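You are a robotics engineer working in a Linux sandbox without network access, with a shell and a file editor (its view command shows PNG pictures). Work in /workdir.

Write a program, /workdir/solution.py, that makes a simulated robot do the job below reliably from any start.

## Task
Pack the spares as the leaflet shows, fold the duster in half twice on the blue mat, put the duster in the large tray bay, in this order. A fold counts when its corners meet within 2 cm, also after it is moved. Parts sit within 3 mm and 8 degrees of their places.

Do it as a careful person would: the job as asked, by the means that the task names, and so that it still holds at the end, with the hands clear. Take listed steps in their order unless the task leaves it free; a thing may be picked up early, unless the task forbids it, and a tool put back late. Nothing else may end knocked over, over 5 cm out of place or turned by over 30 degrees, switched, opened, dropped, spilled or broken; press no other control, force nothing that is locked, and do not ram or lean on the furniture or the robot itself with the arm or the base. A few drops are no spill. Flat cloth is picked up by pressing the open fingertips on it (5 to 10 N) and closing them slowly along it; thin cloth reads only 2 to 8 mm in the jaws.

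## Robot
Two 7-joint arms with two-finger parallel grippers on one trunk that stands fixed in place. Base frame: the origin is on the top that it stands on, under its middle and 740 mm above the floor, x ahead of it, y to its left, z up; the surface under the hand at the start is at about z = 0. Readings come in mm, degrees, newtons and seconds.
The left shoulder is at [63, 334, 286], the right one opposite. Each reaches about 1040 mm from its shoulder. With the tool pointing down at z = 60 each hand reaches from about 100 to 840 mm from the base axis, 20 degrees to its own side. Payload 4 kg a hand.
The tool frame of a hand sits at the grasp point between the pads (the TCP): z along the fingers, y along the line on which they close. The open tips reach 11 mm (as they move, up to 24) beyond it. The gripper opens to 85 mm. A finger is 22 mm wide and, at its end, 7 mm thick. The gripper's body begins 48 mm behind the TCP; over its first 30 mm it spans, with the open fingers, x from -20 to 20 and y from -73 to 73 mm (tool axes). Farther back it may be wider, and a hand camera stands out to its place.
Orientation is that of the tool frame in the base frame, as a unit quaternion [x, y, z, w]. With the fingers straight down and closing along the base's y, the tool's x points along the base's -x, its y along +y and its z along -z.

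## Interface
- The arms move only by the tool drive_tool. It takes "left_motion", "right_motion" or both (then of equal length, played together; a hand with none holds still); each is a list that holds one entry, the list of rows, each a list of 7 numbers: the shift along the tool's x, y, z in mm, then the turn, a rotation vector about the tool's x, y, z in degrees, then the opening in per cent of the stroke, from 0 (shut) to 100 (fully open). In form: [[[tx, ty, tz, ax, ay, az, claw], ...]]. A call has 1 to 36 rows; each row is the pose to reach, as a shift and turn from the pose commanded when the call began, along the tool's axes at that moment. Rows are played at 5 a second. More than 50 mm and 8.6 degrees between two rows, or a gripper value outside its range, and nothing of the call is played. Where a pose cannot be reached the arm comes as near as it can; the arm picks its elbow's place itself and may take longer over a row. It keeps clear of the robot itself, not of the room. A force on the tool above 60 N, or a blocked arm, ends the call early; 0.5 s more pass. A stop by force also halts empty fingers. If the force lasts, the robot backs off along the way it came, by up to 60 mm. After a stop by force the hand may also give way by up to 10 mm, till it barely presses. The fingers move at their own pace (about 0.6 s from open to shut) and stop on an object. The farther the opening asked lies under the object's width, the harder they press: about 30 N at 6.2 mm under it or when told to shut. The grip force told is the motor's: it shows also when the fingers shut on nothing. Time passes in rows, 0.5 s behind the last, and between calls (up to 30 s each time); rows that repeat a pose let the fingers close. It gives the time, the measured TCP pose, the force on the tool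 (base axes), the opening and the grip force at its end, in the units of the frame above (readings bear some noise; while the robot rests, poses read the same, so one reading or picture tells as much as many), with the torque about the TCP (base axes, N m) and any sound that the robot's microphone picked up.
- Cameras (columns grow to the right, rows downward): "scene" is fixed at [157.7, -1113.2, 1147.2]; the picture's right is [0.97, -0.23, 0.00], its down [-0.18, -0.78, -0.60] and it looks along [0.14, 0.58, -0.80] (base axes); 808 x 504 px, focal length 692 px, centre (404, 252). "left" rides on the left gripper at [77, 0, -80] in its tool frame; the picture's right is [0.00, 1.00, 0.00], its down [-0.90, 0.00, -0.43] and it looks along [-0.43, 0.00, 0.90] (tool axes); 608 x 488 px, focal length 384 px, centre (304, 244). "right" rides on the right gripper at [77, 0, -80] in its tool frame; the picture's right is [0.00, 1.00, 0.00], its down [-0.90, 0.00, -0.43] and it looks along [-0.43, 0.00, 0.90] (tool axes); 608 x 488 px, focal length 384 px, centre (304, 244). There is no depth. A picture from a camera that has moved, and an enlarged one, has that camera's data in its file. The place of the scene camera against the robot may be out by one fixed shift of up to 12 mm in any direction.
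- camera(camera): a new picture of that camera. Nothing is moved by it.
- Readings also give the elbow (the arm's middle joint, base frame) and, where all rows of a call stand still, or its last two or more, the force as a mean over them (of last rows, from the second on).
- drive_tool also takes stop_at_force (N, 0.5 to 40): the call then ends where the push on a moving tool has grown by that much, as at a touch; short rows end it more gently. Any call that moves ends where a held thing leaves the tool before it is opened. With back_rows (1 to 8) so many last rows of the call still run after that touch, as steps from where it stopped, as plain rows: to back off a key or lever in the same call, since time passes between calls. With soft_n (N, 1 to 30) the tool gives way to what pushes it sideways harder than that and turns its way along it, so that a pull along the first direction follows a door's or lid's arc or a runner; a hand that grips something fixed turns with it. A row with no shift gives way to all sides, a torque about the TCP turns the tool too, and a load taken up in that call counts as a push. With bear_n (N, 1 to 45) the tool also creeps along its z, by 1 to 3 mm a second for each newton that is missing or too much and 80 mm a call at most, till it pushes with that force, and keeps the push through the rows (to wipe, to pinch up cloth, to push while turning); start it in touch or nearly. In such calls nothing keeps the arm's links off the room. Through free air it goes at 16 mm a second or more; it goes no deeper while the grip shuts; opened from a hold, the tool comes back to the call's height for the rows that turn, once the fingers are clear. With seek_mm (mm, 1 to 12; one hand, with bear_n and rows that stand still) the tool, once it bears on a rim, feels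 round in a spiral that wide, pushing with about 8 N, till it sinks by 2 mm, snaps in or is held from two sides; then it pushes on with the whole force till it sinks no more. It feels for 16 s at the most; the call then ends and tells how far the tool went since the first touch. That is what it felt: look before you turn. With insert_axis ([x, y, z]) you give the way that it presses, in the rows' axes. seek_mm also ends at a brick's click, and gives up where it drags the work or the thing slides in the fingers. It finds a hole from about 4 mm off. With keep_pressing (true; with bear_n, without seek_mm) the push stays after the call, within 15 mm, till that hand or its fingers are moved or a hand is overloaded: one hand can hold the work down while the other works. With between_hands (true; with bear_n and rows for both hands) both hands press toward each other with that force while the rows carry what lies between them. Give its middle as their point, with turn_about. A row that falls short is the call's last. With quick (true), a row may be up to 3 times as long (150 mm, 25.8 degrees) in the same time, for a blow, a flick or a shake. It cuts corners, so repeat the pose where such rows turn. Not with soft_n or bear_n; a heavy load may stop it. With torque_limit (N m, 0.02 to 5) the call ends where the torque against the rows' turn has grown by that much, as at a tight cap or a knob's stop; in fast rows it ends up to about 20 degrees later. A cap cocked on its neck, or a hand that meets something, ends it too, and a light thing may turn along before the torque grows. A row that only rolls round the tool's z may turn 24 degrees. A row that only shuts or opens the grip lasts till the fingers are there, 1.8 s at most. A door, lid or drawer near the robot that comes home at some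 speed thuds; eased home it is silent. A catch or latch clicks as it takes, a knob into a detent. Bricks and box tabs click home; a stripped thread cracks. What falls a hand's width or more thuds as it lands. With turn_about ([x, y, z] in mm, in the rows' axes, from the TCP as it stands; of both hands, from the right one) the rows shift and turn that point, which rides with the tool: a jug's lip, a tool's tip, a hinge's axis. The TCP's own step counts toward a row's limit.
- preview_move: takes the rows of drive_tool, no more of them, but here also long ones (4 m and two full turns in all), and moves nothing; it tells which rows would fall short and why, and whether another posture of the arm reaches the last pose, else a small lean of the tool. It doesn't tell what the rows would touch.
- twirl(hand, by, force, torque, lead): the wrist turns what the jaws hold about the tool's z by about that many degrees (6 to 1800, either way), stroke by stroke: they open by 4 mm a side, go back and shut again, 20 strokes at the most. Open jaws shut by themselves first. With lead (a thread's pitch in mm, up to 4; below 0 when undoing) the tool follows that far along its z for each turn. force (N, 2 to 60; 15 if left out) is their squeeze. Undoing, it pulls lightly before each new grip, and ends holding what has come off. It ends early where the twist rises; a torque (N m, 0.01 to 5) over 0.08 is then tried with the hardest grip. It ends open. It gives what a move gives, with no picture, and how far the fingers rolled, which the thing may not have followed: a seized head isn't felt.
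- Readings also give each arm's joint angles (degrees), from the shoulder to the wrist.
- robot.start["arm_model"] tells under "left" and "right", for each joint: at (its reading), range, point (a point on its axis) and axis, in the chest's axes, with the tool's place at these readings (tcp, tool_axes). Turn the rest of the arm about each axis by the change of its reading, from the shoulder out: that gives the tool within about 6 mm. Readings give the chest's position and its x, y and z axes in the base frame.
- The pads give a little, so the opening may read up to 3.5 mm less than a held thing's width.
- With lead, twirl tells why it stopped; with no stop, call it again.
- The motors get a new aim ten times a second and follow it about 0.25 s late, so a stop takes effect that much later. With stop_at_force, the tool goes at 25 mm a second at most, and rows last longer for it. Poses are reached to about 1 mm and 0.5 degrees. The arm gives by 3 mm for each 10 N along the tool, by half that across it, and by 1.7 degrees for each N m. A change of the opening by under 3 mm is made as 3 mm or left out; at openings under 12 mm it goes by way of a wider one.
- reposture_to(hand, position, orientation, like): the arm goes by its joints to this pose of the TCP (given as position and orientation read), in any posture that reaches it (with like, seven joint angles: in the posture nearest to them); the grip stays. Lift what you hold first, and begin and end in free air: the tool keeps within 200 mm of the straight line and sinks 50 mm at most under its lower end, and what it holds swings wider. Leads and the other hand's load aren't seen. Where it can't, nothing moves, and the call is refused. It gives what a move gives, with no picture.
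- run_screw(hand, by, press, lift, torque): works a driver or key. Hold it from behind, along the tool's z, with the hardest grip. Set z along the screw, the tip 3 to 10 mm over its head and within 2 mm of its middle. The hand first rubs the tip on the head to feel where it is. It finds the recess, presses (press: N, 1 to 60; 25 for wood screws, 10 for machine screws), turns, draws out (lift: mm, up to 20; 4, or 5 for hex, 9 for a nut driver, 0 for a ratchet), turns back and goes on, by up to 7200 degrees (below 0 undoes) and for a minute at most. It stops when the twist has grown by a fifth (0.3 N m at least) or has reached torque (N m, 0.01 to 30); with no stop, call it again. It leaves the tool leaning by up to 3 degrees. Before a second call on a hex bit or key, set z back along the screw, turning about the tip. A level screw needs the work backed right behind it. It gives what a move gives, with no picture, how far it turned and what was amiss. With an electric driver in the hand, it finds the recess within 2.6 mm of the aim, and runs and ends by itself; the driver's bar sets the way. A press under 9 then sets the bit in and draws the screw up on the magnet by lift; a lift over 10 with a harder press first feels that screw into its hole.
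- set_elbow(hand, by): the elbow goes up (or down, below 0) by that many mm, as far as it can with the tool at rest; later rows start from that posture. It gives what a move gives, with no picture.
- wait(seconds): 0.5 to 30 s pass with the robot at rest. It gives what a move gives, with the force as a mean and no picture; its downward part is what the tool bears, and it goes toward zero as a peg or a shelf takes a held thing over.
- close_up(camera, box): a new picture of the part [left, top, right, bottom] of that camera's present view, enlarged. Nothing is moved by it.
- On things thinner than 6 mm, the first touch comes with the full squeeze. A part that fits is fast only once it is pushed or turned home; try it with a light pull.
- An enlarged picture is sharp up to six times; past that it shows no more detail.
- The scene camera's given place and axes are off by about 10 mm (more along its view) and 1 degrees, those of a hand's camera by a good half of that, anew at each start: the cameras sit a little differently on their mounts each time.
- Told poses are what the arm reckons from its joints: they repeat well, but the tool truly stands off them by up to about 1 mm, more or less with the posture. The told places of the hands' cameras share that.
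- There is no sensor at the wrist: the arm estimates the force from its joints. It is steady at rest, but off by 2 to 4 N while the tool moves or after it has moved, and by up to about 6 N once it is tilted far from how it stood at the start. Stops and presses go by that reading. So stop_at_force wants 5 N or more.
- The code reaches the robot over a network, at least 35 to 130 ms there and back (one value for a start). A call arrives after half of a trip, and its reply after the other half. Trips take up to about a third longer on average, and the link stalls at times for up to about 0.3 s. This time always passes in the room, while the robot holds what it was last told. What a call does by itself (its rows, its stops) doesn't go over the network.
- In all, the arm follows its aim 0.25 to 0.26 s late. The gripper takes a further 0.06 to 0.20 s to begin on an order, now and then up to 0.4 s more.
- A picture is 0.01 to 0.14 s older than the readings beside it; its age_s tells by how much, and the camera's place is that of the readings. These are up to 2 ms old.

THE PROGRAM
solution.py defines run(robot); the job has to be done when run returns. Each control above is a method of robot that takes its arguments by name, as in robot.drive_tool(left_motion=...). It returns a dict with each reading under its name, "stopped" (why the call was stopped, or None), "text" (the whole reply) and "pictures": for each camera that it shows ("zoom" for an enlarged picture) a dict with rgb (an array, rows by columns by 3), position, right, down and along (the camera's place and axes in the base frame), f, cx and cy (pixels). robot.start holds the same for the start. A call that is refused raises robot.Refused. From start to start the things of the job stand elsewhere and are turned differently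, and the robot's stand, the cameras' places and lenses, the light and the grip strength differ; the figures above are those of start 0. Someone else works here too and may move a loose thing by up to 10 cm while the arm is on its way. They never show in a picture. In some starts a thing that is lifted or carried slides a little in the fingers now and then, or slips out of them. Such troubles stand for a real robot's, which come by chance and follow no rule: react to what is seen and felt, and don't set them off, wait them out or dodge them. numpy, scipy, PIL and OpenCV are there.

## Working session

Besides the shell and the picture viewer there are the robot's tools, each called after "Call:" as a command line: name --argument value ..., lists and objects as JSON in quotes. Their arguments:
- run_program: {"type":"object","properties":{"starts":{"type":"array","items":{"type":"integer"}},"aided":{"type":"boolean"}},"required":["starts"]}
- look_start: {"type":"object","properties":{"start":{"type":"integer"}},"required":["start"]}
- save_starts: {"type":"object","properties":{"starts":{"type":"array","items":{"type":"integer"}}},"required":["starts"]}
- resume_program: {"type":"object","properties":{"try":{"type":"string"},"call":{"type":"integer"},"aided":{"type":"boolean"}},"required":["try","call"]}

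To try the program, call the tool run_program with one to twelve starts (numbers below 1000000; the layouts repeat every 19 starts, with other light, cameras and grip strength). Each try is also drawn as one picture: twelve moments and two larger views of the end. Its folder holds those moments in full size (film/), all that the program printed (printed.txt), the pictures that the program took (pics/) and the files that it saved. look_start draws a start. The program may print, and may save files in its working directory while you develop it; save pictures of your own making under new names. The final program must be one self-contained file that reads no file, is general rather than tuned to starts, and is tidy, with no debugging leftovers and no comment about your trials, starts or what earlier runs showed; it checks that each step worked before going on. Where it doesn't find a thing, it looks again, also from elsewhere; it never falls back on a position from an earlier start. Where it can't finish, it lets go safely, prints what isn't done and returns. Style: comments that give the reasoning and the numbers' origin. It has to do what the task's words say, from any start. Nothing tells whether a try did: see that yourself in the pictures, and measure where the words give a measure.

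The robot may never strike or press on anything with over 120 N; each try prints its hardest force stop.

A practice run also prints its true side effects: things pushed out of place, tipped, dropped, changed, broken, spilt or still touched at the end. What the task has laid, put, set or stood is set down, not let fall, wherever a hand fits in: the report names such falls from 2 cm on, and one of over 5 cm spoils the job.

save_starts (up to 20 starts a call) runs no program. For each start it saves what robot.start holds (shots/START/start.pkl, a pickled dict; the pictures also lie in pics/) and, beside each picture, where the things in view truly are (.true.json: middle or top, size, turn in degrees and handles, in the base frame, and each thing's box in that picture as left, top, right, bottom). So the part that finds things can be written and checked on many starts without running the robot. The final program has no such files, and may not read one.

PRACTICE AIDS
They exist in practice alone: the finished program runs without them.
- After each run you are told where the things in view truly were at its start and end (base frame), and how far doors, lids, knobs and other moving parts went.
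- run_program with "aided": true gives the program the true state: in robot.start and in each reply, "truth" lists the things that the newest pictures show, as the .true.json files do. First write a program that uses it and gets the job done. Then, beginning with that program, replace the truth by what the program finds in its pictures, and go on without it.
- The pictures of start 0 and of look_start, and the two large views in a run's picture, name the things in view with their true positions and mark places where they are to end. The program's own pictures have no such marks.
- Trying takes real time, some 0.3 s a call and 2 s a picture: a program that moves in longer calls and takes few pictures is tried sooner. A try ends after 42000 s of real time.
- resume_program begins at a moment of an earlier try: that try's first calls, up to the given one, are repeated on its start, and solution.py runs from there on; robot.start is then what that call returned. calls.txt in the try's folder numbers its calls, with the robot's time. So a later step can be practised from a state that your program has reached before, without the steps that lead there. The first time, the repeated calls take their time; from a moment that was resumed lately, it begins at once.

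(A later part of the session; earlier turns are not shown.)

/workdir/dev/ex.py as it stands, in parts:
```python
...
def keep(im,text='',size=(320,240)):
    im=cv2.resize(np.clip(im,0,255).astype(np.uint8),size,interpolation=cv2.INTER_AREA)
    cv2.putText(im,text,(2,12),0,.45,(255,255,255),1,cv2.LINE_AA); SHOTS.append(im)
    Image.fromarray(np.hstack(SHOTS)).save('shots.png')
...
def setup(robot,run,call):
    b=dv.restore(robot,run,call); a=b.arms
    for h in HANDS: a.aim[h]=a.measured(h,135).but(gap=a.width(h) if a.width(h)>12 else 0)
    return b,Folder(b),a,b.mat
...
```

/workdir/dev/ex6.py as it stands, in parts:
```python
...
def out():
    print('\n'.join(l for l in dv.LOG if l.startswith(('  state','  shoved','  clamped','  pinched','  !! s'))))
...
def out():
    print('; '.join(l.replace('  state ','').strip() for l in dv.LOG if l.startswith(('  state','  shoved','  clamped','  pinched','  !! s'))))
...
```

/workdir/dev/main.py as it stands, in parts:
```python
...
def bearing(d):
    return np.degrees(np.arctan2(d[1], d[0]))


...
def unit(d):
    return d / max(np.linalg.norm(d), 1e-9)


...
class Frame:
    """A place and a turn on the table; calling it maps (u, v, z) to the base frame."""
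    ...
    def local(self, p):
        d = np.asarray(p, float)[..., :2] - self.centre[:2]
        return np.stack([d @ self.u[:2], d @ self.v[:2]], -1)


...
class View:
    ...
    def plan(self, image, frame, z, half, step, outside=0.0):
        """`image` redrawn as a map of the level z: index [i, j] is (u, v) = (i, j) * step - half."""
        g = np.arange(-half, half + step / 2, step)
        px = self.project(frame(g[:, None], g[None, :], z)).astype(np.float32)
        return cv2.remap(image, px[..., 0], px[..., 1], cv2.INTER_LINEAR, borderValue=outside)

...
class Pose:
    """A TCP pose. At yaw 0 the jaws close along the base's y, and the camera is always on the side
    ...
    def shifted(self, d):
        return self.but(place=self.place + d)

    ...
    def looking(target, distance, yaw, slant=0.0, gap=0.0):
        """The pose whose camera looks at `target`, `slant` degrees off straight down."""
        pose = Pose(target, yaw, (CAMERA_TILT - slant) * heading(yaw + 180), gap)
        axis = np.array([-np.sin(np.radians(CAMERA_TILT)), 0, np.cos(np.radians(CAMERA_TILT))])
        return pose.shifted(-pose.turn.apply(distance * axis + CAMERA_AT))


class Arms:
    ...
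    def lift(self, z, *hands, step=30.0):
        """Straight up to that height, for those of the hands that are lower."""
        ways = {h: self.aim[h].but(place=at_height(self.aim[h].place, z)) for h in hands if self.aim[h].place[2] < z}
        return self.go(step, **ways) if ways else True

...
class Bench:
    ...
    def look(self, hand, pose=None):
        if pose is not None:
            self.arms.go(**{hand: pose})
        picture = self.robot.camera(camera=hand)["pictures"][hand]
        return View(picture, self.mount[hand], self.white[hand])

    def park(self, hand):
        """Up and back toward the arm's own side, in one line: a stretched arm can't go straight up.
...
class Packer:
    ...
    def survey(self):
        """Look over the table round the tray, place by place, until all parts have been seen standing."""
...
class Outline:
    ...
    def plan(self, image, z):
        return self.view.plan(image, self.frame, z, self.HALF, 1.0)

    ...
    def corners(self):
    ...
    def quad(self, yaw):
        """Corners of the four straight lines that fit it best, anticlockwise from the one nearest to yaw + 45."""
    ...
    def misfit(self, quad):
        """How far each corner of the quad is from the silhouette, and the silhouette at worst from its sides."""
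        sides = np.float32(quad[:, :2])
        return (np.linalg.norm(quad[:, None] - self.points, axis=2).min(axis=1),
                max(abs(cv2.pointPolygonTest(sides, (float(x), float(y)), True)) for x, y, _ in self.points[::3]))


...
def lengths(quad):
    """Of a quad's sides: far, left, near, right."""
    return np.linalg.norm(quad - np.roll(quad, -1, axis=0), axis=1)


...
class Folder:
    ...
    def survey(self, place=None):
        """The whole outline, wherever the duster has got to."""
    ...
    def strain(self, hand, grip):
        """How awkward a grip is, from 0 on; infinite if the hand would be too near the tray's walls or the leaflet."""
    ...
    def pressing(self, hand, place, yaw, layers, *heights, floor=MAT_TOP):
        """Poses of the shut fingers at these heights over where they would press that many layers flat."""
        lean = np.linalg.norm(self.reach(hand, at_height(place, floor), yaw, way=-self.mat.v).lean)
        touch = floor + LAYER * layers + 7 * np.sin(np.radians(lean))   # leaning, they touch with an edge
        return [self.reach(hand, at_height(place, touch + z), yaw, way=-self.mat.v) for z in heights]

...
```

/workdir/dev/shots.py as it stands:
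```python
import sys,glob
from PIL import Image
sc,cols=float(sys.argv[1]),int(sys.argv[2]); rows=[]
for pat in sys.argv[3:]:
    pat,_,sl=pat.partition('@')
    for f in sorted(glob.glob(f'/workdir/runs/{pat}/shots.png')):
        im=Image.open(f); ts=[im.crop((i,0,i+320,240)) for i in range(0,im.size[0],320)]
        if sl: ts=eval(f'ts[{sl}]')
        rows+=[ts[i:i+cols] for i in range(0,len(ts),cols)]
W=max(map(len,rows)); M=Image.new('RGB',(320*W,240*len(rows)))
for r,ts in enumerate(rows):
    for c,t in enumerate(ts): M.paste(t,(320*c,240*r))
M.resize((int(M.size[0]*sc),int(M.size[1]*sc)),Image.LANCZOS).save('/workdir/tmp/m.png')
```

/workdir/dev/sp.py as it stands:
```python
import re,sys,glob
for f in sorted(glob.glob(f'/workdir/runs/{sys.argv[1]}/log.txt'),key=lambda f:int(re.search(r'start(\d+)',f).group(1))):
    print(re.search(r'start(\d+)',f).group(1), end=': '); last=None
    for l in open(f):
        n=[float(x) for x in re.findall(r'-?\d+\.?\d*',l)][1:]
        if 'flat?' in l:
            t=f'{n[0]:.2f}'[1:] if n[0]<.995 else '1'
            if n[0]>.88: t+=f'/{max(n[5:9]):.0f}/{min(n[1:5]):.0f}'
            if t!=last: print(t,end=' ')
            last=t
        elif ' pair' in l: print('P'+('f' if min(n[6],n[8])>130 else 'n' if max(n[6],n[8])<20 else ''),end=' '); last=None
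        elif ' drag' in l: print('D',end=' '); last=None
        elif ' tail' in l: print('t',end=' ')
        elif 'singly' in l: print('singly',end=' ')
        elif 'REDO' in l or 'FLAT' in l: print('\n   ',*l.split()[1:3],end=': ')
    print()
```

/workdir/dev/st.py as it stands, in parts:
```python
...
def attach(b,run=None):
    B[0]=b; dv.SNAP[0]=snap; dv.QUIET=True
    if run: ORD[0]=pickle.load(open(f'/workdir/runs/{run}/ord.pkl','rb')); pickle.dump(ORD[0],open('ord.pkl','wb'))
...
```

Call:
resume_program --try "163_start5" --call 172 --aided true

```text
start 5: the program ran to its end; ended at 430 s after 20 calls; force stops 0; side effects: none; picture: runs/167_start5/film.png
truly, at the start (base frame, mm): spares tray middle [389.0, -438.0, 12.0], turned -45.0 degrees; red wire nozzle middle [598.0, -586.0, 23.0], turned -48.0 degrees; yellow wire nozzle middle [369.0, -655.0, 23.0], turned -57.0 degrees; green wire nozzle middle [518.0, -644.0, 23.0], turned -29.0 degrees; spare sensor middle [606.0, -453.0, 23.0], turned -54.0 degrees; oil dropper middle [685.0, -488.0, 37.0], turned -16.0 degrees; grease pot middle [466.0, -682.0, 16.0], turned -34.0 degrees; test wire spool middle [532.0, -559.0, 17.0], turned -41.0 degrees; fuse pack middle [566.0, -499.0, 16.0], turned -11.0 degrees; duster middle [184.0, -192.0, 23.0], its own corners [[86.0, -217.0, 16.0], [173.0, -241.0, 5.0], [193.0, -240.0, 18.0], [220.0, -118.0, 4.0]], 24% lying open; blue mat top [159.0, -201.0, 3.0], turned -45.0 degrees; large tray bay top [344.0, -483.0, 4.0], turned -45.0 degrees; leaflet middle [588.0, -138.0, 133.0], turned -33.0 degrees
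truly, at the end (base frame, mm): spares tray middle [389.0, -438.0, 12.0], turned -45.0 degrees; red wire nozzle middle [598.0, -586.0, 23.0], turned -48.0 degrees; yellow wire nozzle middle [369.0, -655.0, 23.0], turned -57.0 degrees; green wire nozzle middle [518.0, -644.0, 23.0], turned -29.0 degrees; spare sensor middle [606.0, -453.0, 23.0], turned -54.0 degrees; oil dropper middle [685.0, -488.0, 37.0], turned -16.0 degrees; grease pot middle [466.0, -682.0, 16.0], turned -34.0 degrees; test wire spool middle [532.0, -559.0, 17.0], turned -41.0 degrees; fuse pack middle [566.0, -499.0, 16.0], turned -11.0 degrees; duster middle [345.0, -489.0, 9.0], its own corners [[338.0, -395.0, 7.0], [352.0, -404.0, 13.0], [341.0, -398.0, 5.0], [341.0, -396.0, 7.0]], 26% lying open; blue mat top [159.0, -201.0, 3.0], turned -45.0 degrees; large tray bay top [344.0, -483.0, 4.0], turned -45.0 degrees; leaflet middle [591.0, -135.0, 133.0], turned -34.0 degrees
{'d0': 20, 'draws': (16,)}
clamped 3.2; shut -104,158,16 -109,156,4 -105,156,8 -106,155,6 |13; shut -104,158,16 -109,156,4 -105,156,8 -106,155,6 |13; gate 129,46,13 113,51,7 118,49,8 118,49,6 |18; end 280,-10,13 264,-13,7 267,-12,7 268,-13,5 |18
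```

Call:
resume_program --try "163_start5" --call 172 --aided true

```text
start 5: the program ran to its end; ended at 431 s after 20 calls; force stops 0; side effects: none; picture: runs/168_start5/film.png
truly, at the start (base frame, mm): spares tray middle [389.0, -438.0, 12.0], turned -45.0 degrees; red wire nozzle middle [598.0, -586.0, 23.0], turned -48.0 degrees; yellow wire nozzle middle [369.0, -655.0, 23.0], turned -57.0 degrees; green wire nozzle middle [518.0, -644.0, 23.0], turned -29.0 degrees; spare sensor middle [606.0, -453.0, 23.0], turned -54.0 degrees; oil dropper middle [685.0, -488.0, 37.0], turned -16.0 degrees; grease pot middle [466.0, -682.0, 16.0], turned -34.0 degrees; test wire spool middle [532.0, -559.0, 17.0], turned -41.0 degrees; fuse pack middle [566.0, -499.0, 16.0], turned -11.0 degrees; duster middle [184.0, -192.0, 23.0], its own corners [[86.0, -217.0, 16.0], [173.0, -241.0, 5.0], [193.0, -240.0, 18.0], [220.0, -118.0, 4.0]], 24% lying open; blue mat top [159.0, -201.0, 3.0], turned -45.0 degrees; large tray bay top [344.0, -483.0, 4.0], turned -45.0 degrees; leaflet middle [588.0, -138.0, 133.0], turned -33.0 degrees
truly, at the end (base frame, mm): spares tray middle [389.0, -438.0, 12.0], turned -45.0 degrees; red wire nozzle middle [598.0, -586.0, 23.0], turned -48.0 degrees; yellow wire nozzle middle [369.0, -655.0, 23.0], turned -57.0 degrees; green wire nozzle middle [518.0, -644.0, 23.0], turned -29.0 degrees; spare sensor middle [606.0, -453.0, 23.0], turned -54.0 degrees; oil dropper middle [685.0, -488.0, 37.0], turned -16.0 degrees; grease pot middle [466.0, -682.0, 16.0], turned -34.0 degrees; test wire spool middle [532.0, -559.0, 17.0], turned -41.0 degrees; fuse pack middle [566.0, -499.0, 16.0], turned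 -11.0 degrees; duster middle [339.0, -483.0, 9.0], its own corners [[372.0, -394.0, 8.0], [393.0, -429.0, 11.0], [371.0, -396.0, 5.0], [371.0, -395.0, 7.0]], 26% lying open; blue mat top [159.0, -201.0, 3.0], turned -45.0 degrees; large tray bay top [344.0, -483.0, 4.0], turned -45.0 degrees; leaflet middle [591.0, -135.0, 133.0], turned -34.0 degrees
{'d0': 28, 'draws': (18,), 'share': 0.7}
clamped 6.8; shut -99,156,16 -105,156,6 -104,157,5 -106,155,4 |14; shut -99,156,16 -105,156,6 -104,157,5 -106,155,4 |14; gate 172,34,11 144,61,6 147,60,6 146,60,5 |39; end 327,2,11 287,12,8 287,10,7 288,9,5 |41
```

Call:
resume_program --try "163_start5" --call 172 --aided true

```text
start 5: the program crashed; ended at 405 s after 7 calls; force stops 0; side effects: sp duster is still touched; picture: runs/169_start5/film.png
truly, at the start (base frame, mm): spares tray middle [389.0, -438.0, 12.0], turned -45.0 degrees; red wire nozzle middle [598.0, -586.0, 23.0], turned -48.0 degrees; yellow wire nozzle middle [369.0, -655.0, 23.0], turned -57.0 degrees; green wire nozzle middle [518.0, -644.0, 23.0], turned -29.0 degrees; spare sensor middle [606.0, -453.0, 23.0], turned -54.0 degrees; oil dropper middle [685.0, -488.0, 37.0], turned -16.0 degrees; grease pot middle [466.0, -682.0, 16.0], turned -34.0 degrees; test wire spool middle [532.0, -559.0, 17.0], turned -41.0 degrees; fuse pack middle [566.0, -499.0, 16.0], turned -11.0 degrees; duster middle [184.0, -192.0, 23.0], its own corners [[86.0, -217.0, 16.0], [173.0, -241.0, 5.0], [193.0, -240.0, 18.0], [220.0, -118.0, 4.0]], 24% lying open; blue mat top [159.0, -201.0, 3.0], turned -45.0 degrees; large tray bay top [344.0, -483.0, 4.0], turned -45.0 degrees; leaflet middle [588.0, -138.0, 133.0], turned -33.0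 degrees
truly, at the end (base frame, mm): spares tray middle [389.0, -438.0, 12.0], turned -45.0 degrees; red wire nozzle middle [598.0, -586.0, 23.0], turned -48.0 degrees; yellow wire nozzle middle [369.0, -655.0, 23.0], turned -57.0 degrees; green wire nozzle middle [518.0, -644.0, 23.0], turned -29.0 degrees; spare sensor middle [606.0, -453.0, 23.0], turned -54.0 degrees; oil dropper middle [685.0, -488.0, 37.0], turned -16.0 degrees; grease pot middle [466.0, -682.0, 16.0], turned -34.0 degrees; test wire spool middle [532.0, -559.0, 17.0], turned -41.0 degrees; fuse pack middle [566.0, -499.0, 16.0], turned -11.0 degrees; duster middle [195.0, -104.0, 8.0], its own corners [[198.0, -15.0, 5.0], [197.0, -16.0, 18.0], [196.0, -15.0, 4.0], [199.0, -17.0, 5.0]], 26% lying open; blue mat top [159.0, -201.0, 3.0], turned -45.0 degrees; large tray bay top [344.0, -483.0, 4.0], turned -45.0 degrees; leaflet middle [591.0, -135.0, 133.0], turned -34.0 degrees
{'d0': 28, 'draws': (18,), 'rise': 6}
Traceback (most recent call last):
  File "solution.py", line 6, in run
    at,way=stand(b,F,o,q,look=False,**v)
           ~~~~~^^^^^^^^^^^^^^^^^^^^^^^^
  File "/workdir/dev/ex7.py", line 21, in stand
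    a.play({'right':[P(d,wide,0).shifted(-1.5*UP)]+[P(d,x,zo(x)).shifted(-1.5*UP) for x in closing(wide)]},bear_n=force)
    ~~~~~~^^^^^^^^^^^^^^^^^^^^^^^^^^^^^^^^^^^^^^^^^^^^^^^^^^^^^^^^^^^^^^^^^^^^^^^^^^^^^^^^^^^^^^^^^^^^^^^^^^^^^^^^^^^^^^
  File "/workdir/dev/dv.py", line 50, in play
    ok=_play(s,rows,**o)
  File "/workdir/dev/main.py", line 530, in play
    self.now = self.robot.drive_tool(**self.motions(chunk), **options)
               ~~~~~~~~~~~~~~~~~~~~~^^^^^^^^^^^^^^^^^^^^^^^^^^^^^^^^^^
  File "/workdir/dev/dv.py", line 26, in f
    CALLS[0]+=1; r=a(*x,**y)
                   ~^^^^^^^^
Refused: row 16 steps farther than a row can; nothing moved
```

```bash
cd /workdir; python3 dev/shots.py 1.1 4 '16[6-9]_start5'
```

```text
(no output)
```

View /workdir/tmp/m.png

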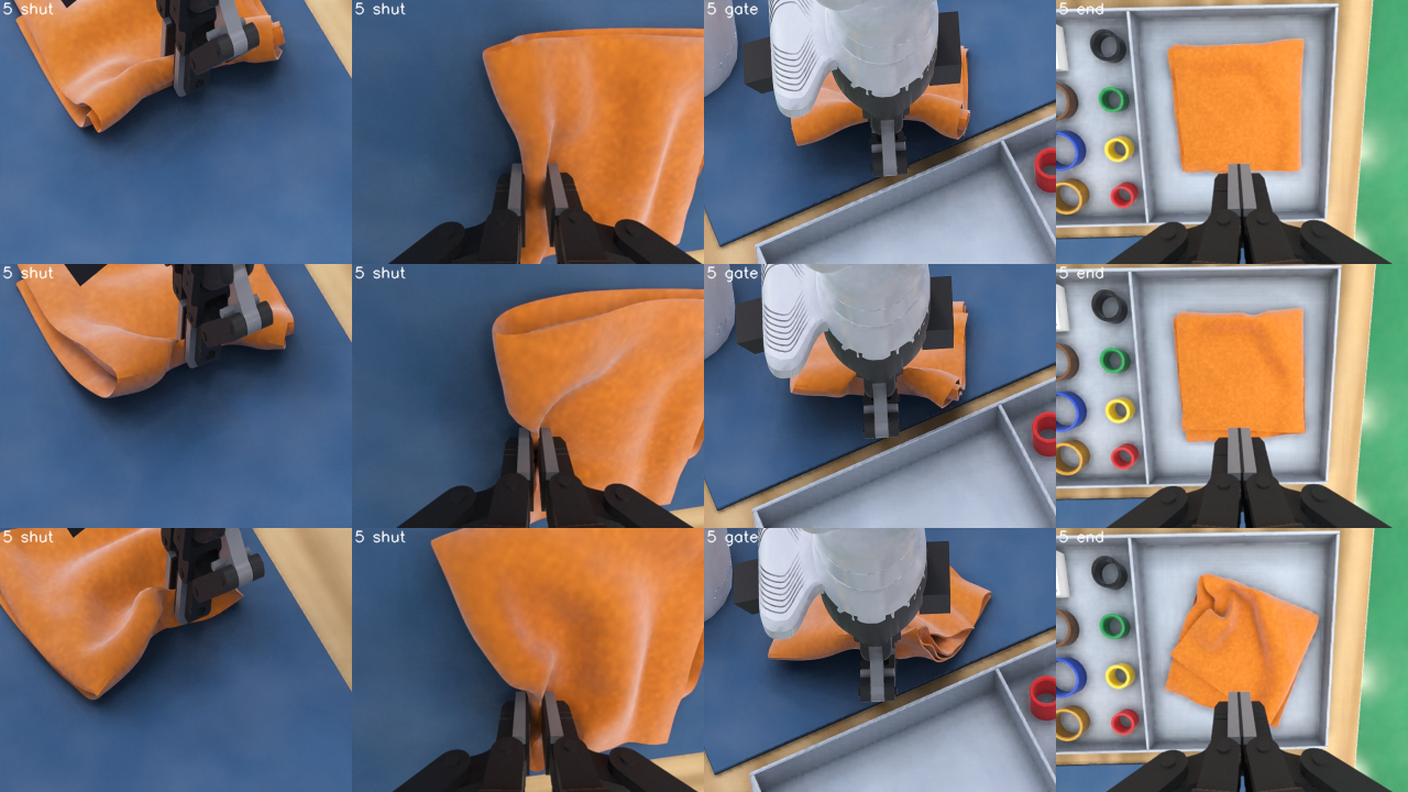

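```bash
cd /workdir
python3 dev/sp.py '158_*' | cut -c1-400; cat dev/tiles.py; python3 dev/tiles.py 0.75 12 '158_start1' '158_start12' '158_start4' '158_start10'
```

```text
0: .23 D t .55 P .98/7/256 Pf 1/12/271 1/8/272 1/6/272 
    FLAT 292: 
1: .22 D t .32 D t .39 P .79 P .59 P .95/16/262 .96/10/257 .97/16/261 Pf .98/11/258 1/6/267 Pn 1/10/267 1/13/268 Pf .96/20/260 .96/26/256 Pf .98/16/261 .98/14/260 Pn 
2: .23 D t .49 P .49 P .67 P .98/7/260 1/4/266 
    FLAT 313: 
3: .22 D t .46 P .46 P .47 D t .47 P 1/16/268 1/8/268 1/10/268 
    FLAT 468: 
    REDO 542: .51 Pf .55 Pf .55 D t .59 P .95/49/255 Pf 1/25/269 .93/13/233 Pf singly .26 P .64 D t .51 P 1/12/268 .95/14/252 Pf 
4: .23 D t .48 P .50 D .29 D t .44 P .95/19/258 .96/14/258 Pf singly .50 P .39 D t .50 P .91/22/242 Pf 
6: .22 D t .53 P .97/9/251 Pf 1/11/268 1/8/268 1/5/270 
    FLAT 285: 
7: .22 D t .20 D t .36 P .84 Pn .95/12/257 Pf .98/18/263 .98/6/262 .98/13/262 Pf .98/17/263 .99/7/264 .99/4/264 
    FLAT 506: 
8: .23 D t .41 P .90/19/218 Pn 1/17/265 1/9/266 1/7/269 
    FLAT 305: 
10: .22 D t .41 Pf .50 Pf .41 P .94/11/253 P singly t .45 P .77 D .20 D t .22 D t .29 D t 
11: .23 D t .52 P .78 P .86 Pn .99/16/262 .99/20/263 P 1/17/266 1/20/270 Pf .92/7/239 Pf 1/12/264 1/11/264 1/8/265 
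    FLAT 532: 
12: .22 D t .24 D .24 D t .56 P .98/15/266 1/16/268 Pf 1/17/262 .83 P 1/19/264 1/10/264 1/13/265 P 1/12/267 1/10/268 1/12/264 Pn 1/8/264 1/12/268 Pf 1/18/271 .82 Pf 
13: .22 D t .43 P .97/14/260 .96/12/257 .97/12/259 
    FLAT 251: 
    REDO 324: .54 Pf .60 P 1/5/263 1/3/266 
    FLAT 487: 
import sys,glob
from PIL import Image
# tiles.py scale cols glob.. : one row (or more) per run
sc,cols=float(sys.argv[1]),int(sys.argv[2]); rows=[]
for pat in sys.argv[3:]:
    pat,_,sl=pat.partition('@')
    for f in sorted(glob.glob(f'/workdir/runs/{pat}/tiles.png')):
        im=Image.open(f); ts=[im.crop((i,0,i+210,230)) for i in range(0,im.size[0],210)]
        if sl: ts=eval(f'ts[{sl}]')
        rows+=[ts[i:i+cols] for i in range(0,len(ts),cols)]
W=max(map(len,rows)); M=Image.new('RGB',(210*W,230*len(rows)))
for r,ts in enumerate(rows):
    for c,t in enumerate(ts): M.paste(t,(210*c,230*r))
M.resize((int(M.size[0]*sc),int(M.size[1]*sc)),Image.LANCZOS).save('/workdir/tmp/m.png')
```

View /workdir/tmp/m.png

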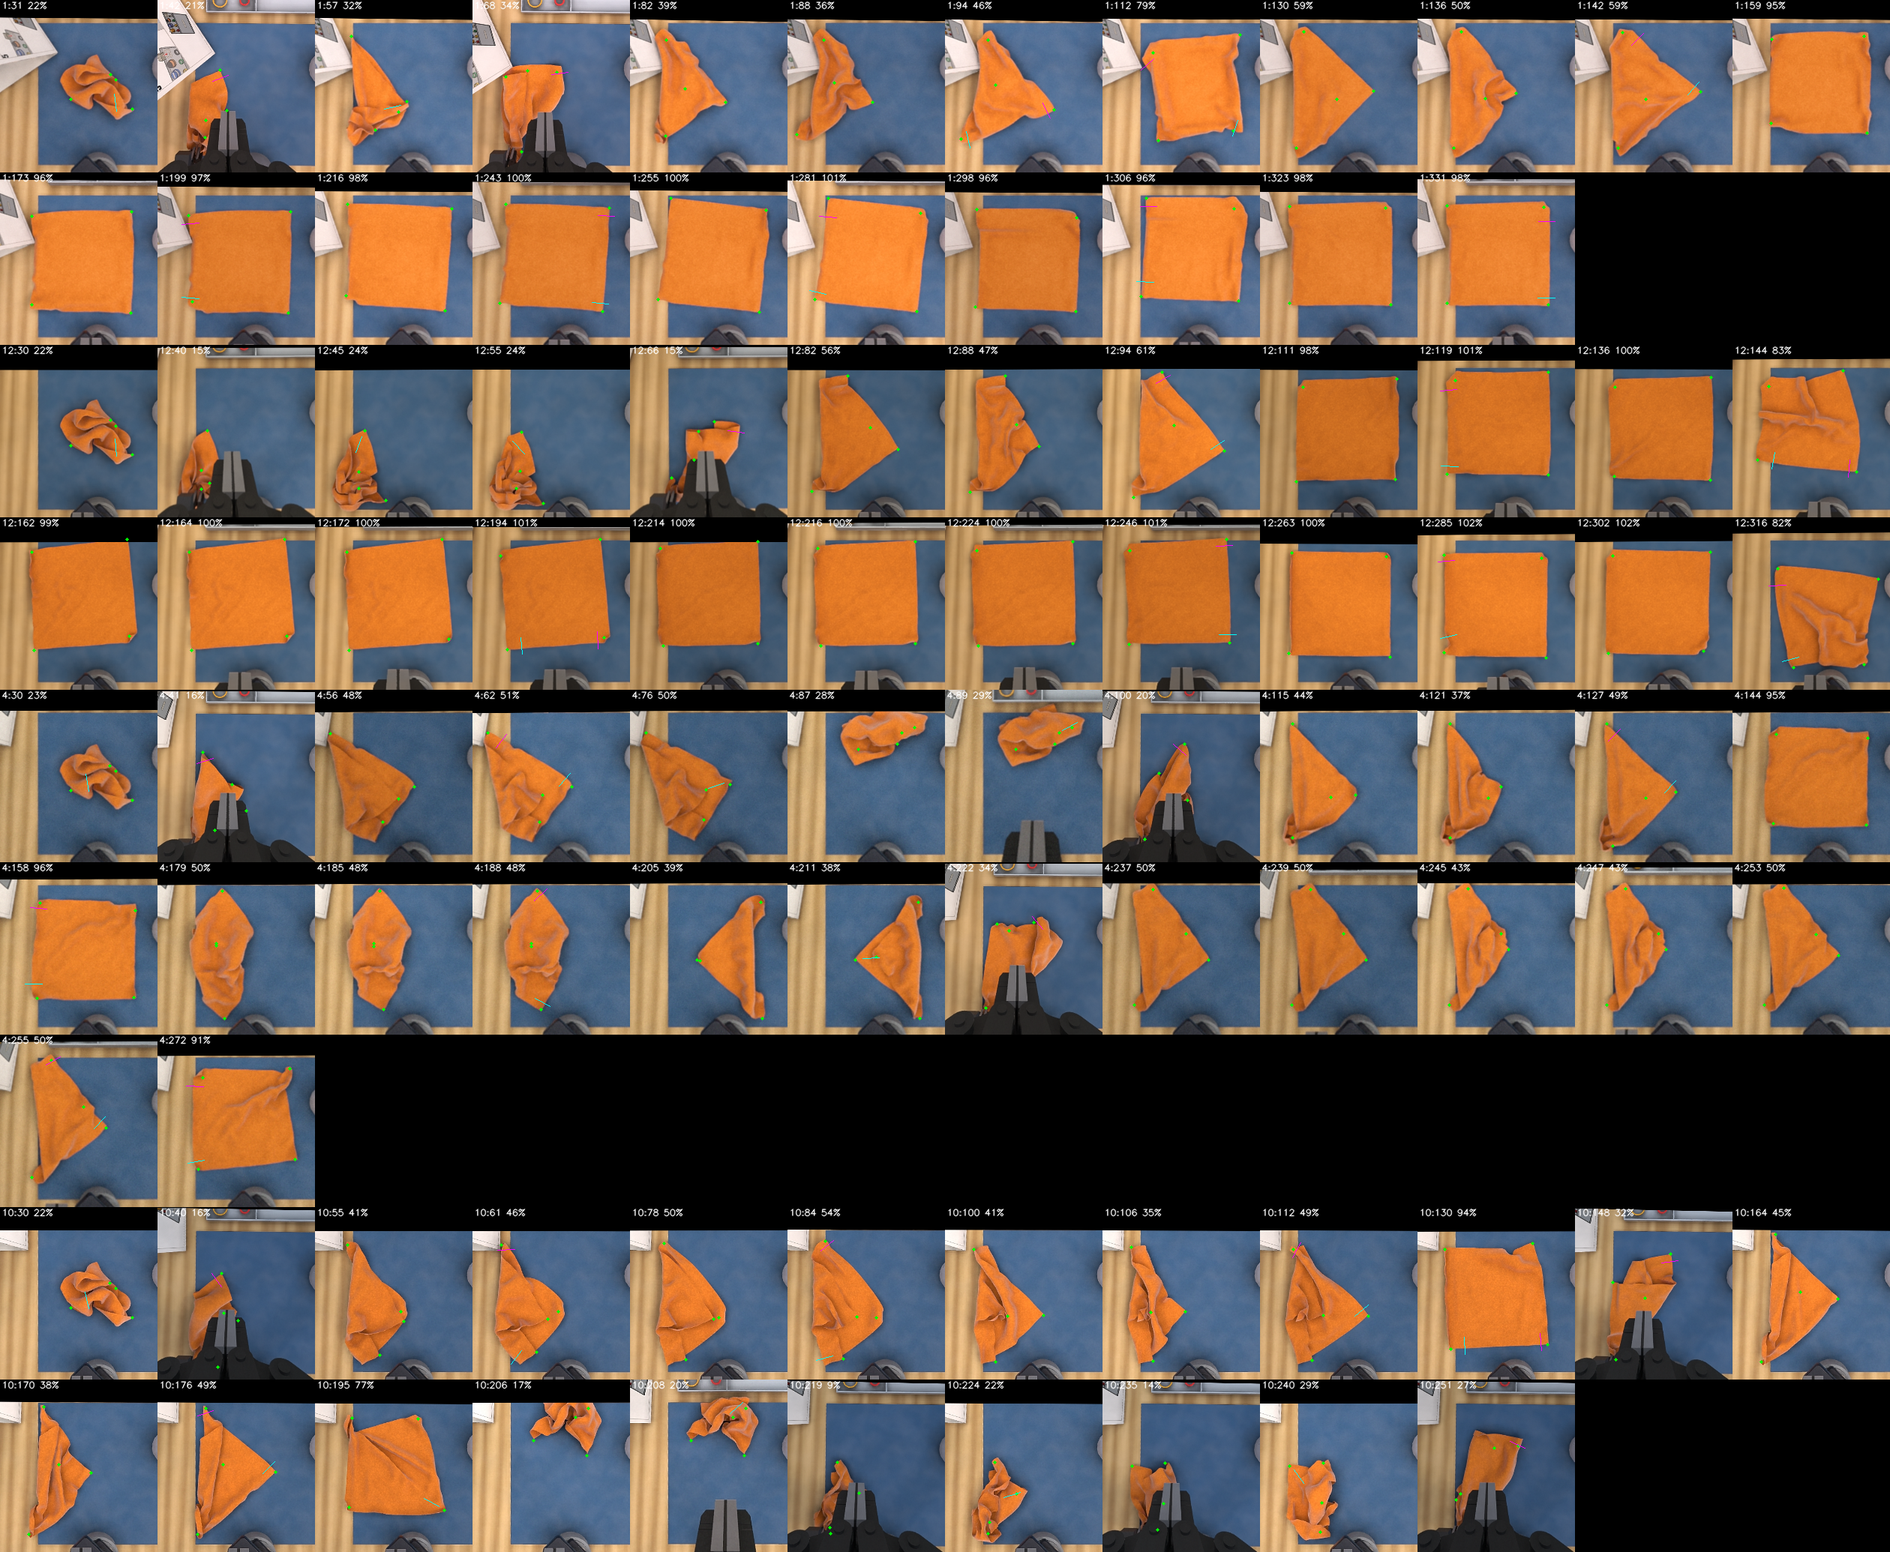

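```bash
cd /workdir; grep -E "truth|flat\?|smooth|pair|!!|no pat|held|pinched" runs/158_start12/log.txt | sed -n '14,80p' | cut -c1-190; sed -n '/^13[6-9] /p;/^14[0-4] /p' runs/158_start12/joints.txt
```

```text
[66]  truth 47,67,12 -56,121,5 -104,181,4 19,108,34 |190 0.29
[72]   pinched ('r', 31, 4.4)
[76]   held 3.3 2.4
[82]  truth 167,130,4 -27,-5,4 -140,226,1 30,71,7 |322 0.56
[82]  flat? 0.56 [384.4 216.2  85.8 251.2] [60.3 27.2  3.4  9.1] 27.34 0.87
[82]  flat? 0.56 [384.4 216.2  85.8 251.2] [60.3 27.2  3.4  9.1] 27.34 0.87
[88]  truth 167,130,4 -19,40,4 -143,225,2 37,99,13 |324 0.47
[94]  truth 177,132,4 -32,-34,4 -156,209,5 36,100,13 |342 0.6
[95]  pair 3.19 0.86 0.73 0 0 [-16.4 -15.9] [158.7 129. ] 168 166 0
[103]   pinched ('l', 29, 2.9) ('r', 28, 3.3)
[106]   held 2.9 2.4
[111]  truth 160,-73,4 -107,-69,4 -114,193,9 138,176,4 |382 0.95
[111]  flat? 0.98 [265.9 273.5 269.2 268.7] [14.7  2.9  9.5  7.3] 10.2 0.95
[117]   smoothed 177,-58,4 -97,-59,4 -94,211,9 156,190,1 |382
[119]  truth 177,-58,4 -97,-59,4 -94,211,9 156,190,1 |382 0.98
[119]  flat? 1.01 [268.  273.4 274.2 271.3] [15.7  0.7  8.9  3.3] 10.19 0.96
[119]  flat? 1.01 [268.  273.4 274.2 271.3] [15.7  0.7  8.9  3.3] 10.19 0.96
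[120]  pair 3.45 0.82 0.83 0 30 [-72.9 205.3] [130.5 207.6] 131 140 0
[128]   pinched ('l', 26, 2.9) ('r', 25, 2.9)
[131]   held 2.9 1.5
[136]  truth 163,-72,4 -111,-70,4 -99,186,22 138,185,4 |368 0.97
[136]  flat? 1 [262.5 267.5 274.6 280.3] [17.2  5.   8.3  5.8] 11.29 0.95
[142]   smoothed 183,-17,4 -88,-42,4 -60,228,11 148,206,88 |352
[144]  truth 181,-4,4 -87,-40,4 -56,223,16 141,195,1 |329 0.81
[144]  flat? 0.83 [221.1 289.1 262.1 225.2] [ 9.6  5.5 26.2  8.1] 18.03 0.79
[144]  flat? 0.83 [221.1 289.1 262.1 225.2] [ 9.6  5.5 26.2  8.1] 18.03 0.79
[145]  pair 2.25 0.88 0.81 30 0 [-57.4 181.6] [-79.  -14.8] 36 41 12.5
[153]   !! right F [-0.6  1.2 12. ]
[153]   pinched ('l', 28, 1.5) ('r', 30, 2.4)
[156]   held 1.5 2.4
[162]  truth 192,-49,10 157,207,18 -103,201,1 -65,-53,13 |386 0.96
[164]  truth 192,-49,10 157,207,18 -103,201,1 -65,-53,13 |386 0.96
[164]  flat? 1 [263.5 276.9 275.4 263.9] [ 2.9  3.1 19.   0.5] 12.42 0.95
[170]   smoothed 192,-49,10 157,207,18 -103,199,1 -75,-65,20 |386
[172]  truth 192,-49,10 157,207,18 -103,199,1 -75,-65,20 |386 0.96
[172]  flat? 1 [263.5 275.9 275.7 264.9] [2.6 3.1 9.9 0.6] 6.3 0.95
[194]  truth 191,-49,9 149,217,11 -102,199,1 -70,-59,12 |384 0.97
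[194]  flat? 1.01 [264.9 274.4 275.2 271.3] [ 6.5  2.3 12.8  0.3] 8.31 0.96
[196]  pair 2.6 0.86 0.72 30 0 [-92.5 160.3] [-77.3 -36.6] 51 47 16
[204]   !! stopped in row 6 (right hand): the held thing left the tool; the commanded pose is now the measured one
[205]   pinched ('l', 28, 2.4) ('r', 30, 5.5)
[208]   held 2.4 2.4
[214]  truth 186,-49,4 -86,-50,15 -91,202,14 167,209,3 |374 0.97
[216]  truth 186,-49,4 -86,-50,15 -91,202,14 167,209,3 |374 0.97
[216]  flat? 1 [266.8 270.2 274.2 272.6] [11.8  9.1  6.7  2.6] 11.45 0.95
[222]   smoothed 186,-49,4 -86,-50,15 -91,202,14 162,206,1 |374
[224]  truth 186,-49,4 -86,-50,15 -91,202,14 162,206,1 |374 0.97
[224]  flat? 1 [267.6 269.9 274.1 273.2] [10.1  8.4  7.1  3. ] 8.26 0.96
[246]  truth 193,-39,4 -84,-48,8 -88,220,11 163,218,1 |382 0.98
[246]  flat? 1.01 [264.3 271.5 277.5 274.8] [12.5  0.2  5.9  2.8] 9.14 0.96
[247]  pair 3.07 0.84 0.85 0 0 [-61.2 -43.2] [183.5 -33.6] 135 139 21.5
[255]   pinched ('l', 29, 2.4) ('r', 29, 2.4)
[258]   held 2.4 2.9
[263]  truth 156,206,14 -112,214,7 -121,-55,4 147,-46,18 |381 0.95
[263]  flat? 1 [274.6 263.6 275.5 270. ] [4.6 0.9 3.8 8.1] 4.93 0.94
[285]  truth 150,219,10 -109,220,5 -123,-52,4 141,-40,12 |385 0.97
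[285]  flat? 1.02 [272.2 268.1 276.1 274.8] [ 1.4  5.7  2.3 12.5] 8.63 0.96
[286]  pair 2.71 0.76 0.85 30 0 [-66.7 208.1] [134.2 214.4] 147 139 0
[294]   pinched ('l', 26, 3.3) ('r', 26, 2.9)
[297]   held 1.1 2
[302]  truth 157,-69,4 -106,-52,4 -113,202,14 148,190,1 |383 0.99
[302]  flat? 1.02 [275.5 271.2 274.  276.1] [15.5  4.  17.5  1.4] 13.8 0.96
[308]   smoothed 157,-69,4 -106,-52,4 -113,202,14 147,190,1 |383
[314]   smoothed 95,-97,4 -135,-67,80 -149,132,16 116,171,4 |354
[316]  truth 86,-98,4 -142,-61,11 -150,129,16 114,171,4 |346 0.8
[316]  flat? 0.82 [261.7 199.2 248.7 286.8] [24.8  0.1 13.6  5.3] 15.35 0.76
[316]  flat? 0.82 [261.7 199.2 248.7 286.8] [24.8  0.1 13.6  5.3] 15.35 0.76
138 301 -138 75 : 56 44 -17 91 26 47 2 | 420 -470 330 : -23 11 -3 90 1 79 -24
139 301 -138 30 : 58 48 -15 92 28 42 -0 | 420 -470 330 : -23 11 -3 90 1 79 -24
140 340 -136 59 : 48 49 -21 85 23 50 12 | 420 -470 330 : -23 11 -3 90 1 79 -24
141 340 -136 110 : 47 44 -23 82 21 57 13 | 420 -470 330 : -23 11 -3 90 1 79 -24
143 148 -101 446 : 67 11 -22 71 13 89 -42 | 420 -470 330 : -23 11 -3 90 1 79 -24
```

```bash
cd /workdir; cat dev/replay.py | head -40; sed -n 1,108p dev/src/d_bench.py; ls runs/158_start12/pics | head -80 | tr '\n' ' '
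```

```text
import sys,glob,json,os,re,pickle; sys.path.insert(0,'/workdir/dev')
import numpy as np, cv2, main
from main import *
from PIL import Image
np.set_printoptions(precision=1,suppress=True,linewidth=170)
def pic(f):
    d=json.load(open(f[:-4]+'.json')); d=d.get('camera',d) if isinstance(d.get('camera'),dict) else d
    d['rgb']=np.array(Image.open(f).convert('RGB')); return d
class Run:
    def __init__(s,name):
        s.dir='/workdir/runs/'+name; s.files=sorted(glob.glob(s.dir+'/pics/*.png'),key=lambda f:int(os.path.basename(f).split('_')[0]))
        s.files=[f for f in s.files if '/000_' not in f]
        b=s.b=Bench.__new__(Bench); b.mount={h:np.zeros(6) for h in HANDS}; b.white={h:np.ones(3) for h in HANDS}
        if os.path.exists(s.dir+'/bench.pkl'):
            d=pickle.load(open(s.dir+'/bench.pkl','rb')); b.mount,b.white=d['mount'],d['white']; b.tray=Frame(*d['tray']); b.mat=d.get('mat') and Frame(*d['mat'])
        else:
            it=iter(s.files); b.look=lambda hand,pose=None: View(pic(next(it)),b.mount[hand],b.white[hand]); b.park=lambda h:None
            b.get_bearings()
        s.nums=[int(l.split()[0]) for l in open(s.dir+'/calls.txt') if 'camera' in l or 'close_up' in l][-len(s.files):]
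    def view(s,n):
        f=s.files[s.nums.index(n)]; h='left' if 'left' in f[-9:] else 'right'
        return View(pic(f),s.b.mount[h],s.b.white[h])
def sheet(ims,cols,out='/workdir/tmp/m.png',size=None):
    ims=[np.clip(i,0,255).astype(np.uint8) for i in ims]; ims=[np.dstack([i]*3) if i.ndim==2 else i for i in ims]
    size=size or ims[0].shape[1::-1]; ims=[cv2.resize(i,size,interpolation=cv2.INTER_AREA) for i in ims]
    while len(ims)%cols: ims.append(0*ims[0])
    Image.fromarray(np.vstack([np.hstack(ims[i:i+cols]) for i in range(0,len(ims),cols)])).save(out)


# --------------------------------------------------------------------------- the bench

PARKED = {"left": Pose((220, 110, 330), 135), "right": Pose((420, -470, 330), 135)}
ELBOW_UP = {"left": [54, -5, 0, 107, 0, 78, -2], "right": [-21, 10, 0, 91, 0, 79, -21]}   # joints there, with the rolls at 0
HOVER = 165.0   # TCP height from which what lies under the tool shows clear of the fingers and their load


class Bench:
    """The robot with what it has learnt about its cameras and the table."""

    def __init__(self, robot):
        self.robot, self.arms = robot, Arms(robot)
        self.mount = {hand: np.zeros(6) for hand in HANDS}
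        self.white = {hand: np.ones(3) for hand in HANDS}
        self.tray = self.mat = None

    def look(self, hand, pose=None):
        if pose is not None:
            self.arms.go(**{hand: pose})
        picture = self.robot.camera(camera=hand)["pictures"][hand]
        return View(picture, self.mount[hand], self.white[hand])

    def park(self, hand):
        """Up and back toward the arm's own side, in one line: a stretched arm can't go straight up.
        Work near its foot can wind the upper arm round, which would cost it reach; that is undone here."""
        arms, pose = self.arms, PARKED[hand]
        if np.linalg.norm(arms.aim[hand].place - pose.place) > 5:
            arms.go(**{hand: pose})
        if abs(np.subtract(arms.now[hand + "_joint angles"], ELBOW_UP[hand])).max() > 35:
            arms.reposture(hand, pose, ELBOW_UP[hand])

    def find_tray(self):
        """Look over the right arm's part of the table until the tray shows."""
        for x, y in ((400, -430), (480, -300), (420, -600), (300, -560), (560, -460)):
            tray = self.look("right", Pose((x, y, 330), 135)).tray()
            if tray is not None:
                self.tray = tray
                return
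        raise Trouble("the tray was not found")

    def rings(self, view, reach, spares=RINGED):
        """Sightings of those empty holders that lie clear of the picture's edge and the fingers."""
        found = []
        for spare in spares:
            x, y = view.project(self.tray(*spare.seat, RING_TOP / 2))
            if 35 < x < 573 and 35 < y < (255 if abs(x - 304) < 150 else 300):
                centre, quality = view.holder(spare, self.tray, reach)
                if quality > 0.4:
                    found.append((view, spare, view.project(centre)))
        return found

    def learn_tray(self):
        """Find the tray. Its grey floor tells the right camera's colour cast, its rings the true mount."""
        self.find_tray()
        # Near and far, turned and shifted: only so do a mount's shift and its twist come apart.
        views = [self.look("right", Pose(self.tray(u, v, z), self.tray.yaw + yaw)) for u, v, z, yaw in
                 ((-30, 30, 300, 180), (-20, 90, 170, 180), (-30, 70, 160, 265), (40, 110, 290, 265), (-30, 110, 170, 90))]
        floor = np.concatenate([view.plan(view.rgb, Frame(self.tray(u, -10), 0), TRAY_FLOOR, 16, 2).reshape(-1, 3)
                                for view in views for u in (-55, 55)])
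        grey = np.median(floor[floor.min(axis=1) > 75], axis=0)   # not the fingers, nor outside the picture
        self.white["right"] = grey / grey[1]
        for view in views:
            view.set_white(self.white["right"])
        for reach in (20, 5):
            seen = [s for view in views for s in self.rings(view, reach)]
            if len(seen) < 10:
                return False
            self.mount["right"], self.tray, miss = fit_mount(
                views, lambda tray: [view.project(tray(*spare.seat, (TRAY_FLOOR + RING_TOP) / 2)) - px for view, spare, px in seen],
                self.tray, self.mount["right"])
        log("calibrated right", self.mount["right"], len(seen), miss, self.tray.centre, self.tray.yaw)
        return miss < 0.6

    def learn_mat(self):
        """Find the mat, with its u toward the tray. Its blue and its edges calibrate the left camera."""
        for x, y in ((130, -110), (300, -100), (200, 50), (250, -220)):
            view = self.look("left", Pose.looking((x, y, 0), 480, 135))
            if (mat := view.mat()) is not None:
                break
        else:
            return False
        toward = bearing(self.tray.centre - mat.centre)
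        self.mat = mat = Frame(mat.centre, toward + wrap(mat.yaw - toward, 90))
        blue = np.median(view.rgb[view.colour("mat") > 0.9], axis=0)
        self.white["left"] = blue / blue[1] / np.exp((-0.31, 0, 0.26))   # the mat's own colour under white light
        views = [self.look("left", Pose.looking(mat(u, v), distance, mat.yaw + yaw, slant)) for u, v, distance, yaw, slant in
                 ((-40, 40, 480, 180, 0), (-110, 150, 240, 180, 25), (-70, 90, 330, 100, 20), (90, 110, 250, 180, 5), (20, 90, 400, 260, 10))]
        for reach in (25, 6):
            seen = [(view, k, view.mat_edge(Frame(self.mat.centre, self.mat.yaw + k), reach)) for view in views for k in (0, 90, 180, 270)]
            if sum(len(px) for _, _, px in seen) < 60:
                return False
            self.mount["left"], self.mat, miss = fit_mount(
                views, lambda mat: [(Frame(mat.centre, mat.yaw + k).local(view.hit(px, MAT_TOP))[:, 0] - MAT_HALF)
                                    * view.f / view.place[2] for view, k, px in seen], self.mat, self.mount["left"])
        log("calibrated left", self.mount["left"], sum(len(px) for _, _, px in seen), miss, self.mat.centre, self.mat.yaw, show=True)
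        return miss < 0.6

    def get_bearings(self):
        self.arms.jaws(left=0, right=0)   # shut fingers hide least of the picture
        self.park("left")
        if not any(self.learn_tray() for _ in range(3)):
            raise Trouble("the right camera could not be calibrated on the tray's rings")
        self.park("right")
        if not any(self.learn_mat() for _ in range(3)):
            raise Trouble("the blue mat was not found")
        self.park("left")
000_left.json 000_left.png 000_right.json 000_right.png 000_scene.json 000_scene.png 005_right.json 005_right.png 008_right.json 008_right.png 010_right.json 010_right.png 012_right.json 012_right.png 015_right.json 015_right.png 018_right.json 018_right.png 022_left.json 022_left.png 024_left.json 024_left.png 026_left.json 026_left.png 029_left.json 029_left.png 031_left.json 031_left.png 034_left.json 034_left.png 038_left.json 038_left.png 052_right.json 052_right.png 058_left.json 058_left.png 071_left.json 071_left.png 085_right.json 085_right.png 105_left.json 105_left.png 112_left.json 112_left.png 119_left.json 119_left.png 139_left.json 139_left.png 146_scene.json 146_scene.png 148_left.json 148_left.png 168_left.json 168_left.png 174_scene.json 174_scene.png 176_left.json 176_left.png 196_left.json 196_left.png 198_left.json 198_left.png 205_scene.json 205_scene.png 207_left.json 207_left.png 231_left.json 231_left.png 253_left.json 253_left.png 255_left.json 255_left.png 261_scene.json 261_scene.png 263_left.json 263_left.png 286_left.json 286_left.png 305_left.json 305_left.png 
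```

```bash
cd /workdir
cat >> dev/ex7.py <<'E'
def floor_at(F,p): return MAT_TOP if abs(F.mat.local(p)).max()<MAT_HALF+6 else 0.
def flick(F,corner,outward,e,layers=1):
    a=F.arms; e=max(e,9); floor=floor_at(F,corner-e*outward); soft=(2-LAYER)*layers
    path=[(2*e+8,40),(2*e+8,soft+6),(2*e+8,soft+1.5),(1.9*e,soft+1.5),(1.5*e,soft+.5*e),(e,soft+.7*e),(.4*e,soft+.55*e),(-3,soft+2),(-3,-3),(-3,-3),(-3,22)]
    for hand in HANDS:
        for yaw in sorted((y for y in bearing(outward)+90+180*np.arange(-2,3) if -25<y<295),key=lambda y:abs(y-135)):
            rows=[F.pressing(hand,corner-(s+7)*outward,yaw,layers,z,floor=floor)[0] for s,z in path]
            F.bench.park(OTHER[hand])
            if F.strain(hand,rows[-2])<np.inf and a.can({hand:[rows[0].shifted(30*UP),rows[2],rows[-2]]}):
                a.go(**{hand:rows[0].shifted(30*UP)}); a.go(**{hand:rows[0]}); a.go(5.,-F.mat.v,**{hand:rows[1:]}); a.lift(110,hand); dv.log('  state flicked',hand,round(yaw),st_text(corners(F.bench.robot.camera(camera='scene')))); return True
    dv.log('  state no flick')
def ear(b,F,q,k,text):
    o=unit(q[k]-q[k^2]); v=b.look('left',Pose.looking(q[k]-15*o,260,F.yaw,15)); keep(v.plan(v.rgb,Frame(q[k]-15*o,F.mat.yaw+90),5,48,.3)[40:280,:320],f'{k} '+text)
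E
cat > solution.py <<'E'
import sys; sys.path.insert(0,'/workdir/dev')
from ex7 import *
def run(robot):
    b,F,a,mat=setup(robot,'158_start12',164); attach(b)
    o=F.survey(); q=o.quad(mat.yaw); short=o.misfit(q)[0]; print(short,st_text(corners()))
    for k in (2,0,3):
        ear(b,F,q,k,'before'); flick(F,q[k],unit(q[k]-q[k^2]),short[k]); ear(b,F,q,k,'after')
    o=F.survey(); q=o.quad(mat.yaw); short=o.misfit(q)[0]; print(short,lengths(q))
    out()
E
```

```text
(no output)
```

Call:
resume_program --try "158_start12" --call 164 --aided true

```text
start 12: the program ran to its end; ended at 433 s after 34 calls; force stops 0; side effects: none; picture: runs/170_start12/film.png
truly, at the start (base frame, mm): spares tray middle [354.0, -403.0, 12.0], turned -45.0 degrees; red wire nozzle middle [525.0, -610.0, 23.0], turned -6.0 degrees; yellow wire nozzle middle [372.0, -655.0, 23.0], turned -81.0 degrees; green wire nozzle middle [570.0, -536.0, 23.0], turned -37.0 degrees; spare sensor middle [568.0, -404.0, 23.0], turned -69.0 degrees; oil dropper middle [628.0, -465.0, 37.0], turned -70.0 degrees; grease pot middle [453.0, -646.0, 16.0], turned -52.0 degrees; test wire spool middle [482.0, -499.0, 17.0], turned -47.0 degrees; fuse pack middle [417.0, -584.0, 16.0], turned -64.0 degrees; duster middle [148.0, -157.0, 23.0], its own corners [[51.0, -182.0, 16.0], [137.0, -205.0, 5.0], [158.0, -205.0, 18.0], [185.0, -83.0, 4.0]], 24% lying open; blue mat top [124.0, -166.0, 3.0], turned -45.0 degrees; large tray bay top [309.0, -448.0, 4.0], turned -45.0 degrees; leaflet middle [591.0, -110.0, 133.0], turned -61.0 degrees
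truly, at the end (base frame, mm): spares tray middle [354.0, -403.0, 12.0], turned -45.0 degrees; red wire nozzle middle [525.0, -610.0, 23.0], turned -6.0 degrees; yellow wire nozzle middle [372.0, -655.0, 23.0], turned -81.0 degrees; green wire nozzle middle [570.0, -536.0, 23.0], turned -37.0 degrees; spare sensor middle [568.0, -404.0, 23.0], turned -69.0 degrees; oil dropper middle [628.0, -465.0, 37.0], turned -70.0 degrees; grease pot middle [453.0, -646.0, 16.0], turned -52.0 degrees; test wire spool middle [482.0, -499.0, 17.0], turned -47.0 degrees; fuse pack middle [417.0, -584.0, 16.0], turned -64.0 degrees; duster middle [209.0, -144.0, 5.0], its own corners [[229.0, -336.0, 10.0], [398.0, -132.0, 12.0], [193.0, 47.0, 1.0], [43.0, -160.0, 13.0]], 98% lying open; blue mat top [124.0, -166.0, 3.0], turned -45.0 degrees; large tray bay top [309.0, -448.0, 4.0], turned -45.0 degrees
[ 2.6  2.7 19.1  0.4] 192,-49,10 157,207,18 -103,201,1 -65,-53,13 |386
[ 1.9  3.3 18.6  0.4] [268.5 275.9 275.2 270.3]
flicked left 95 192,-49,10 157,207,18 -103,201,1 -65,-53,13 |386; flicked left 95 192,-46,10 167,218,12 -104,199,1 -64,-53,13 |385; no flick
```

```bash
cd /workdir; python3 dev/shots.py 1 6 '170_*'
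```

```text
(no output)
```

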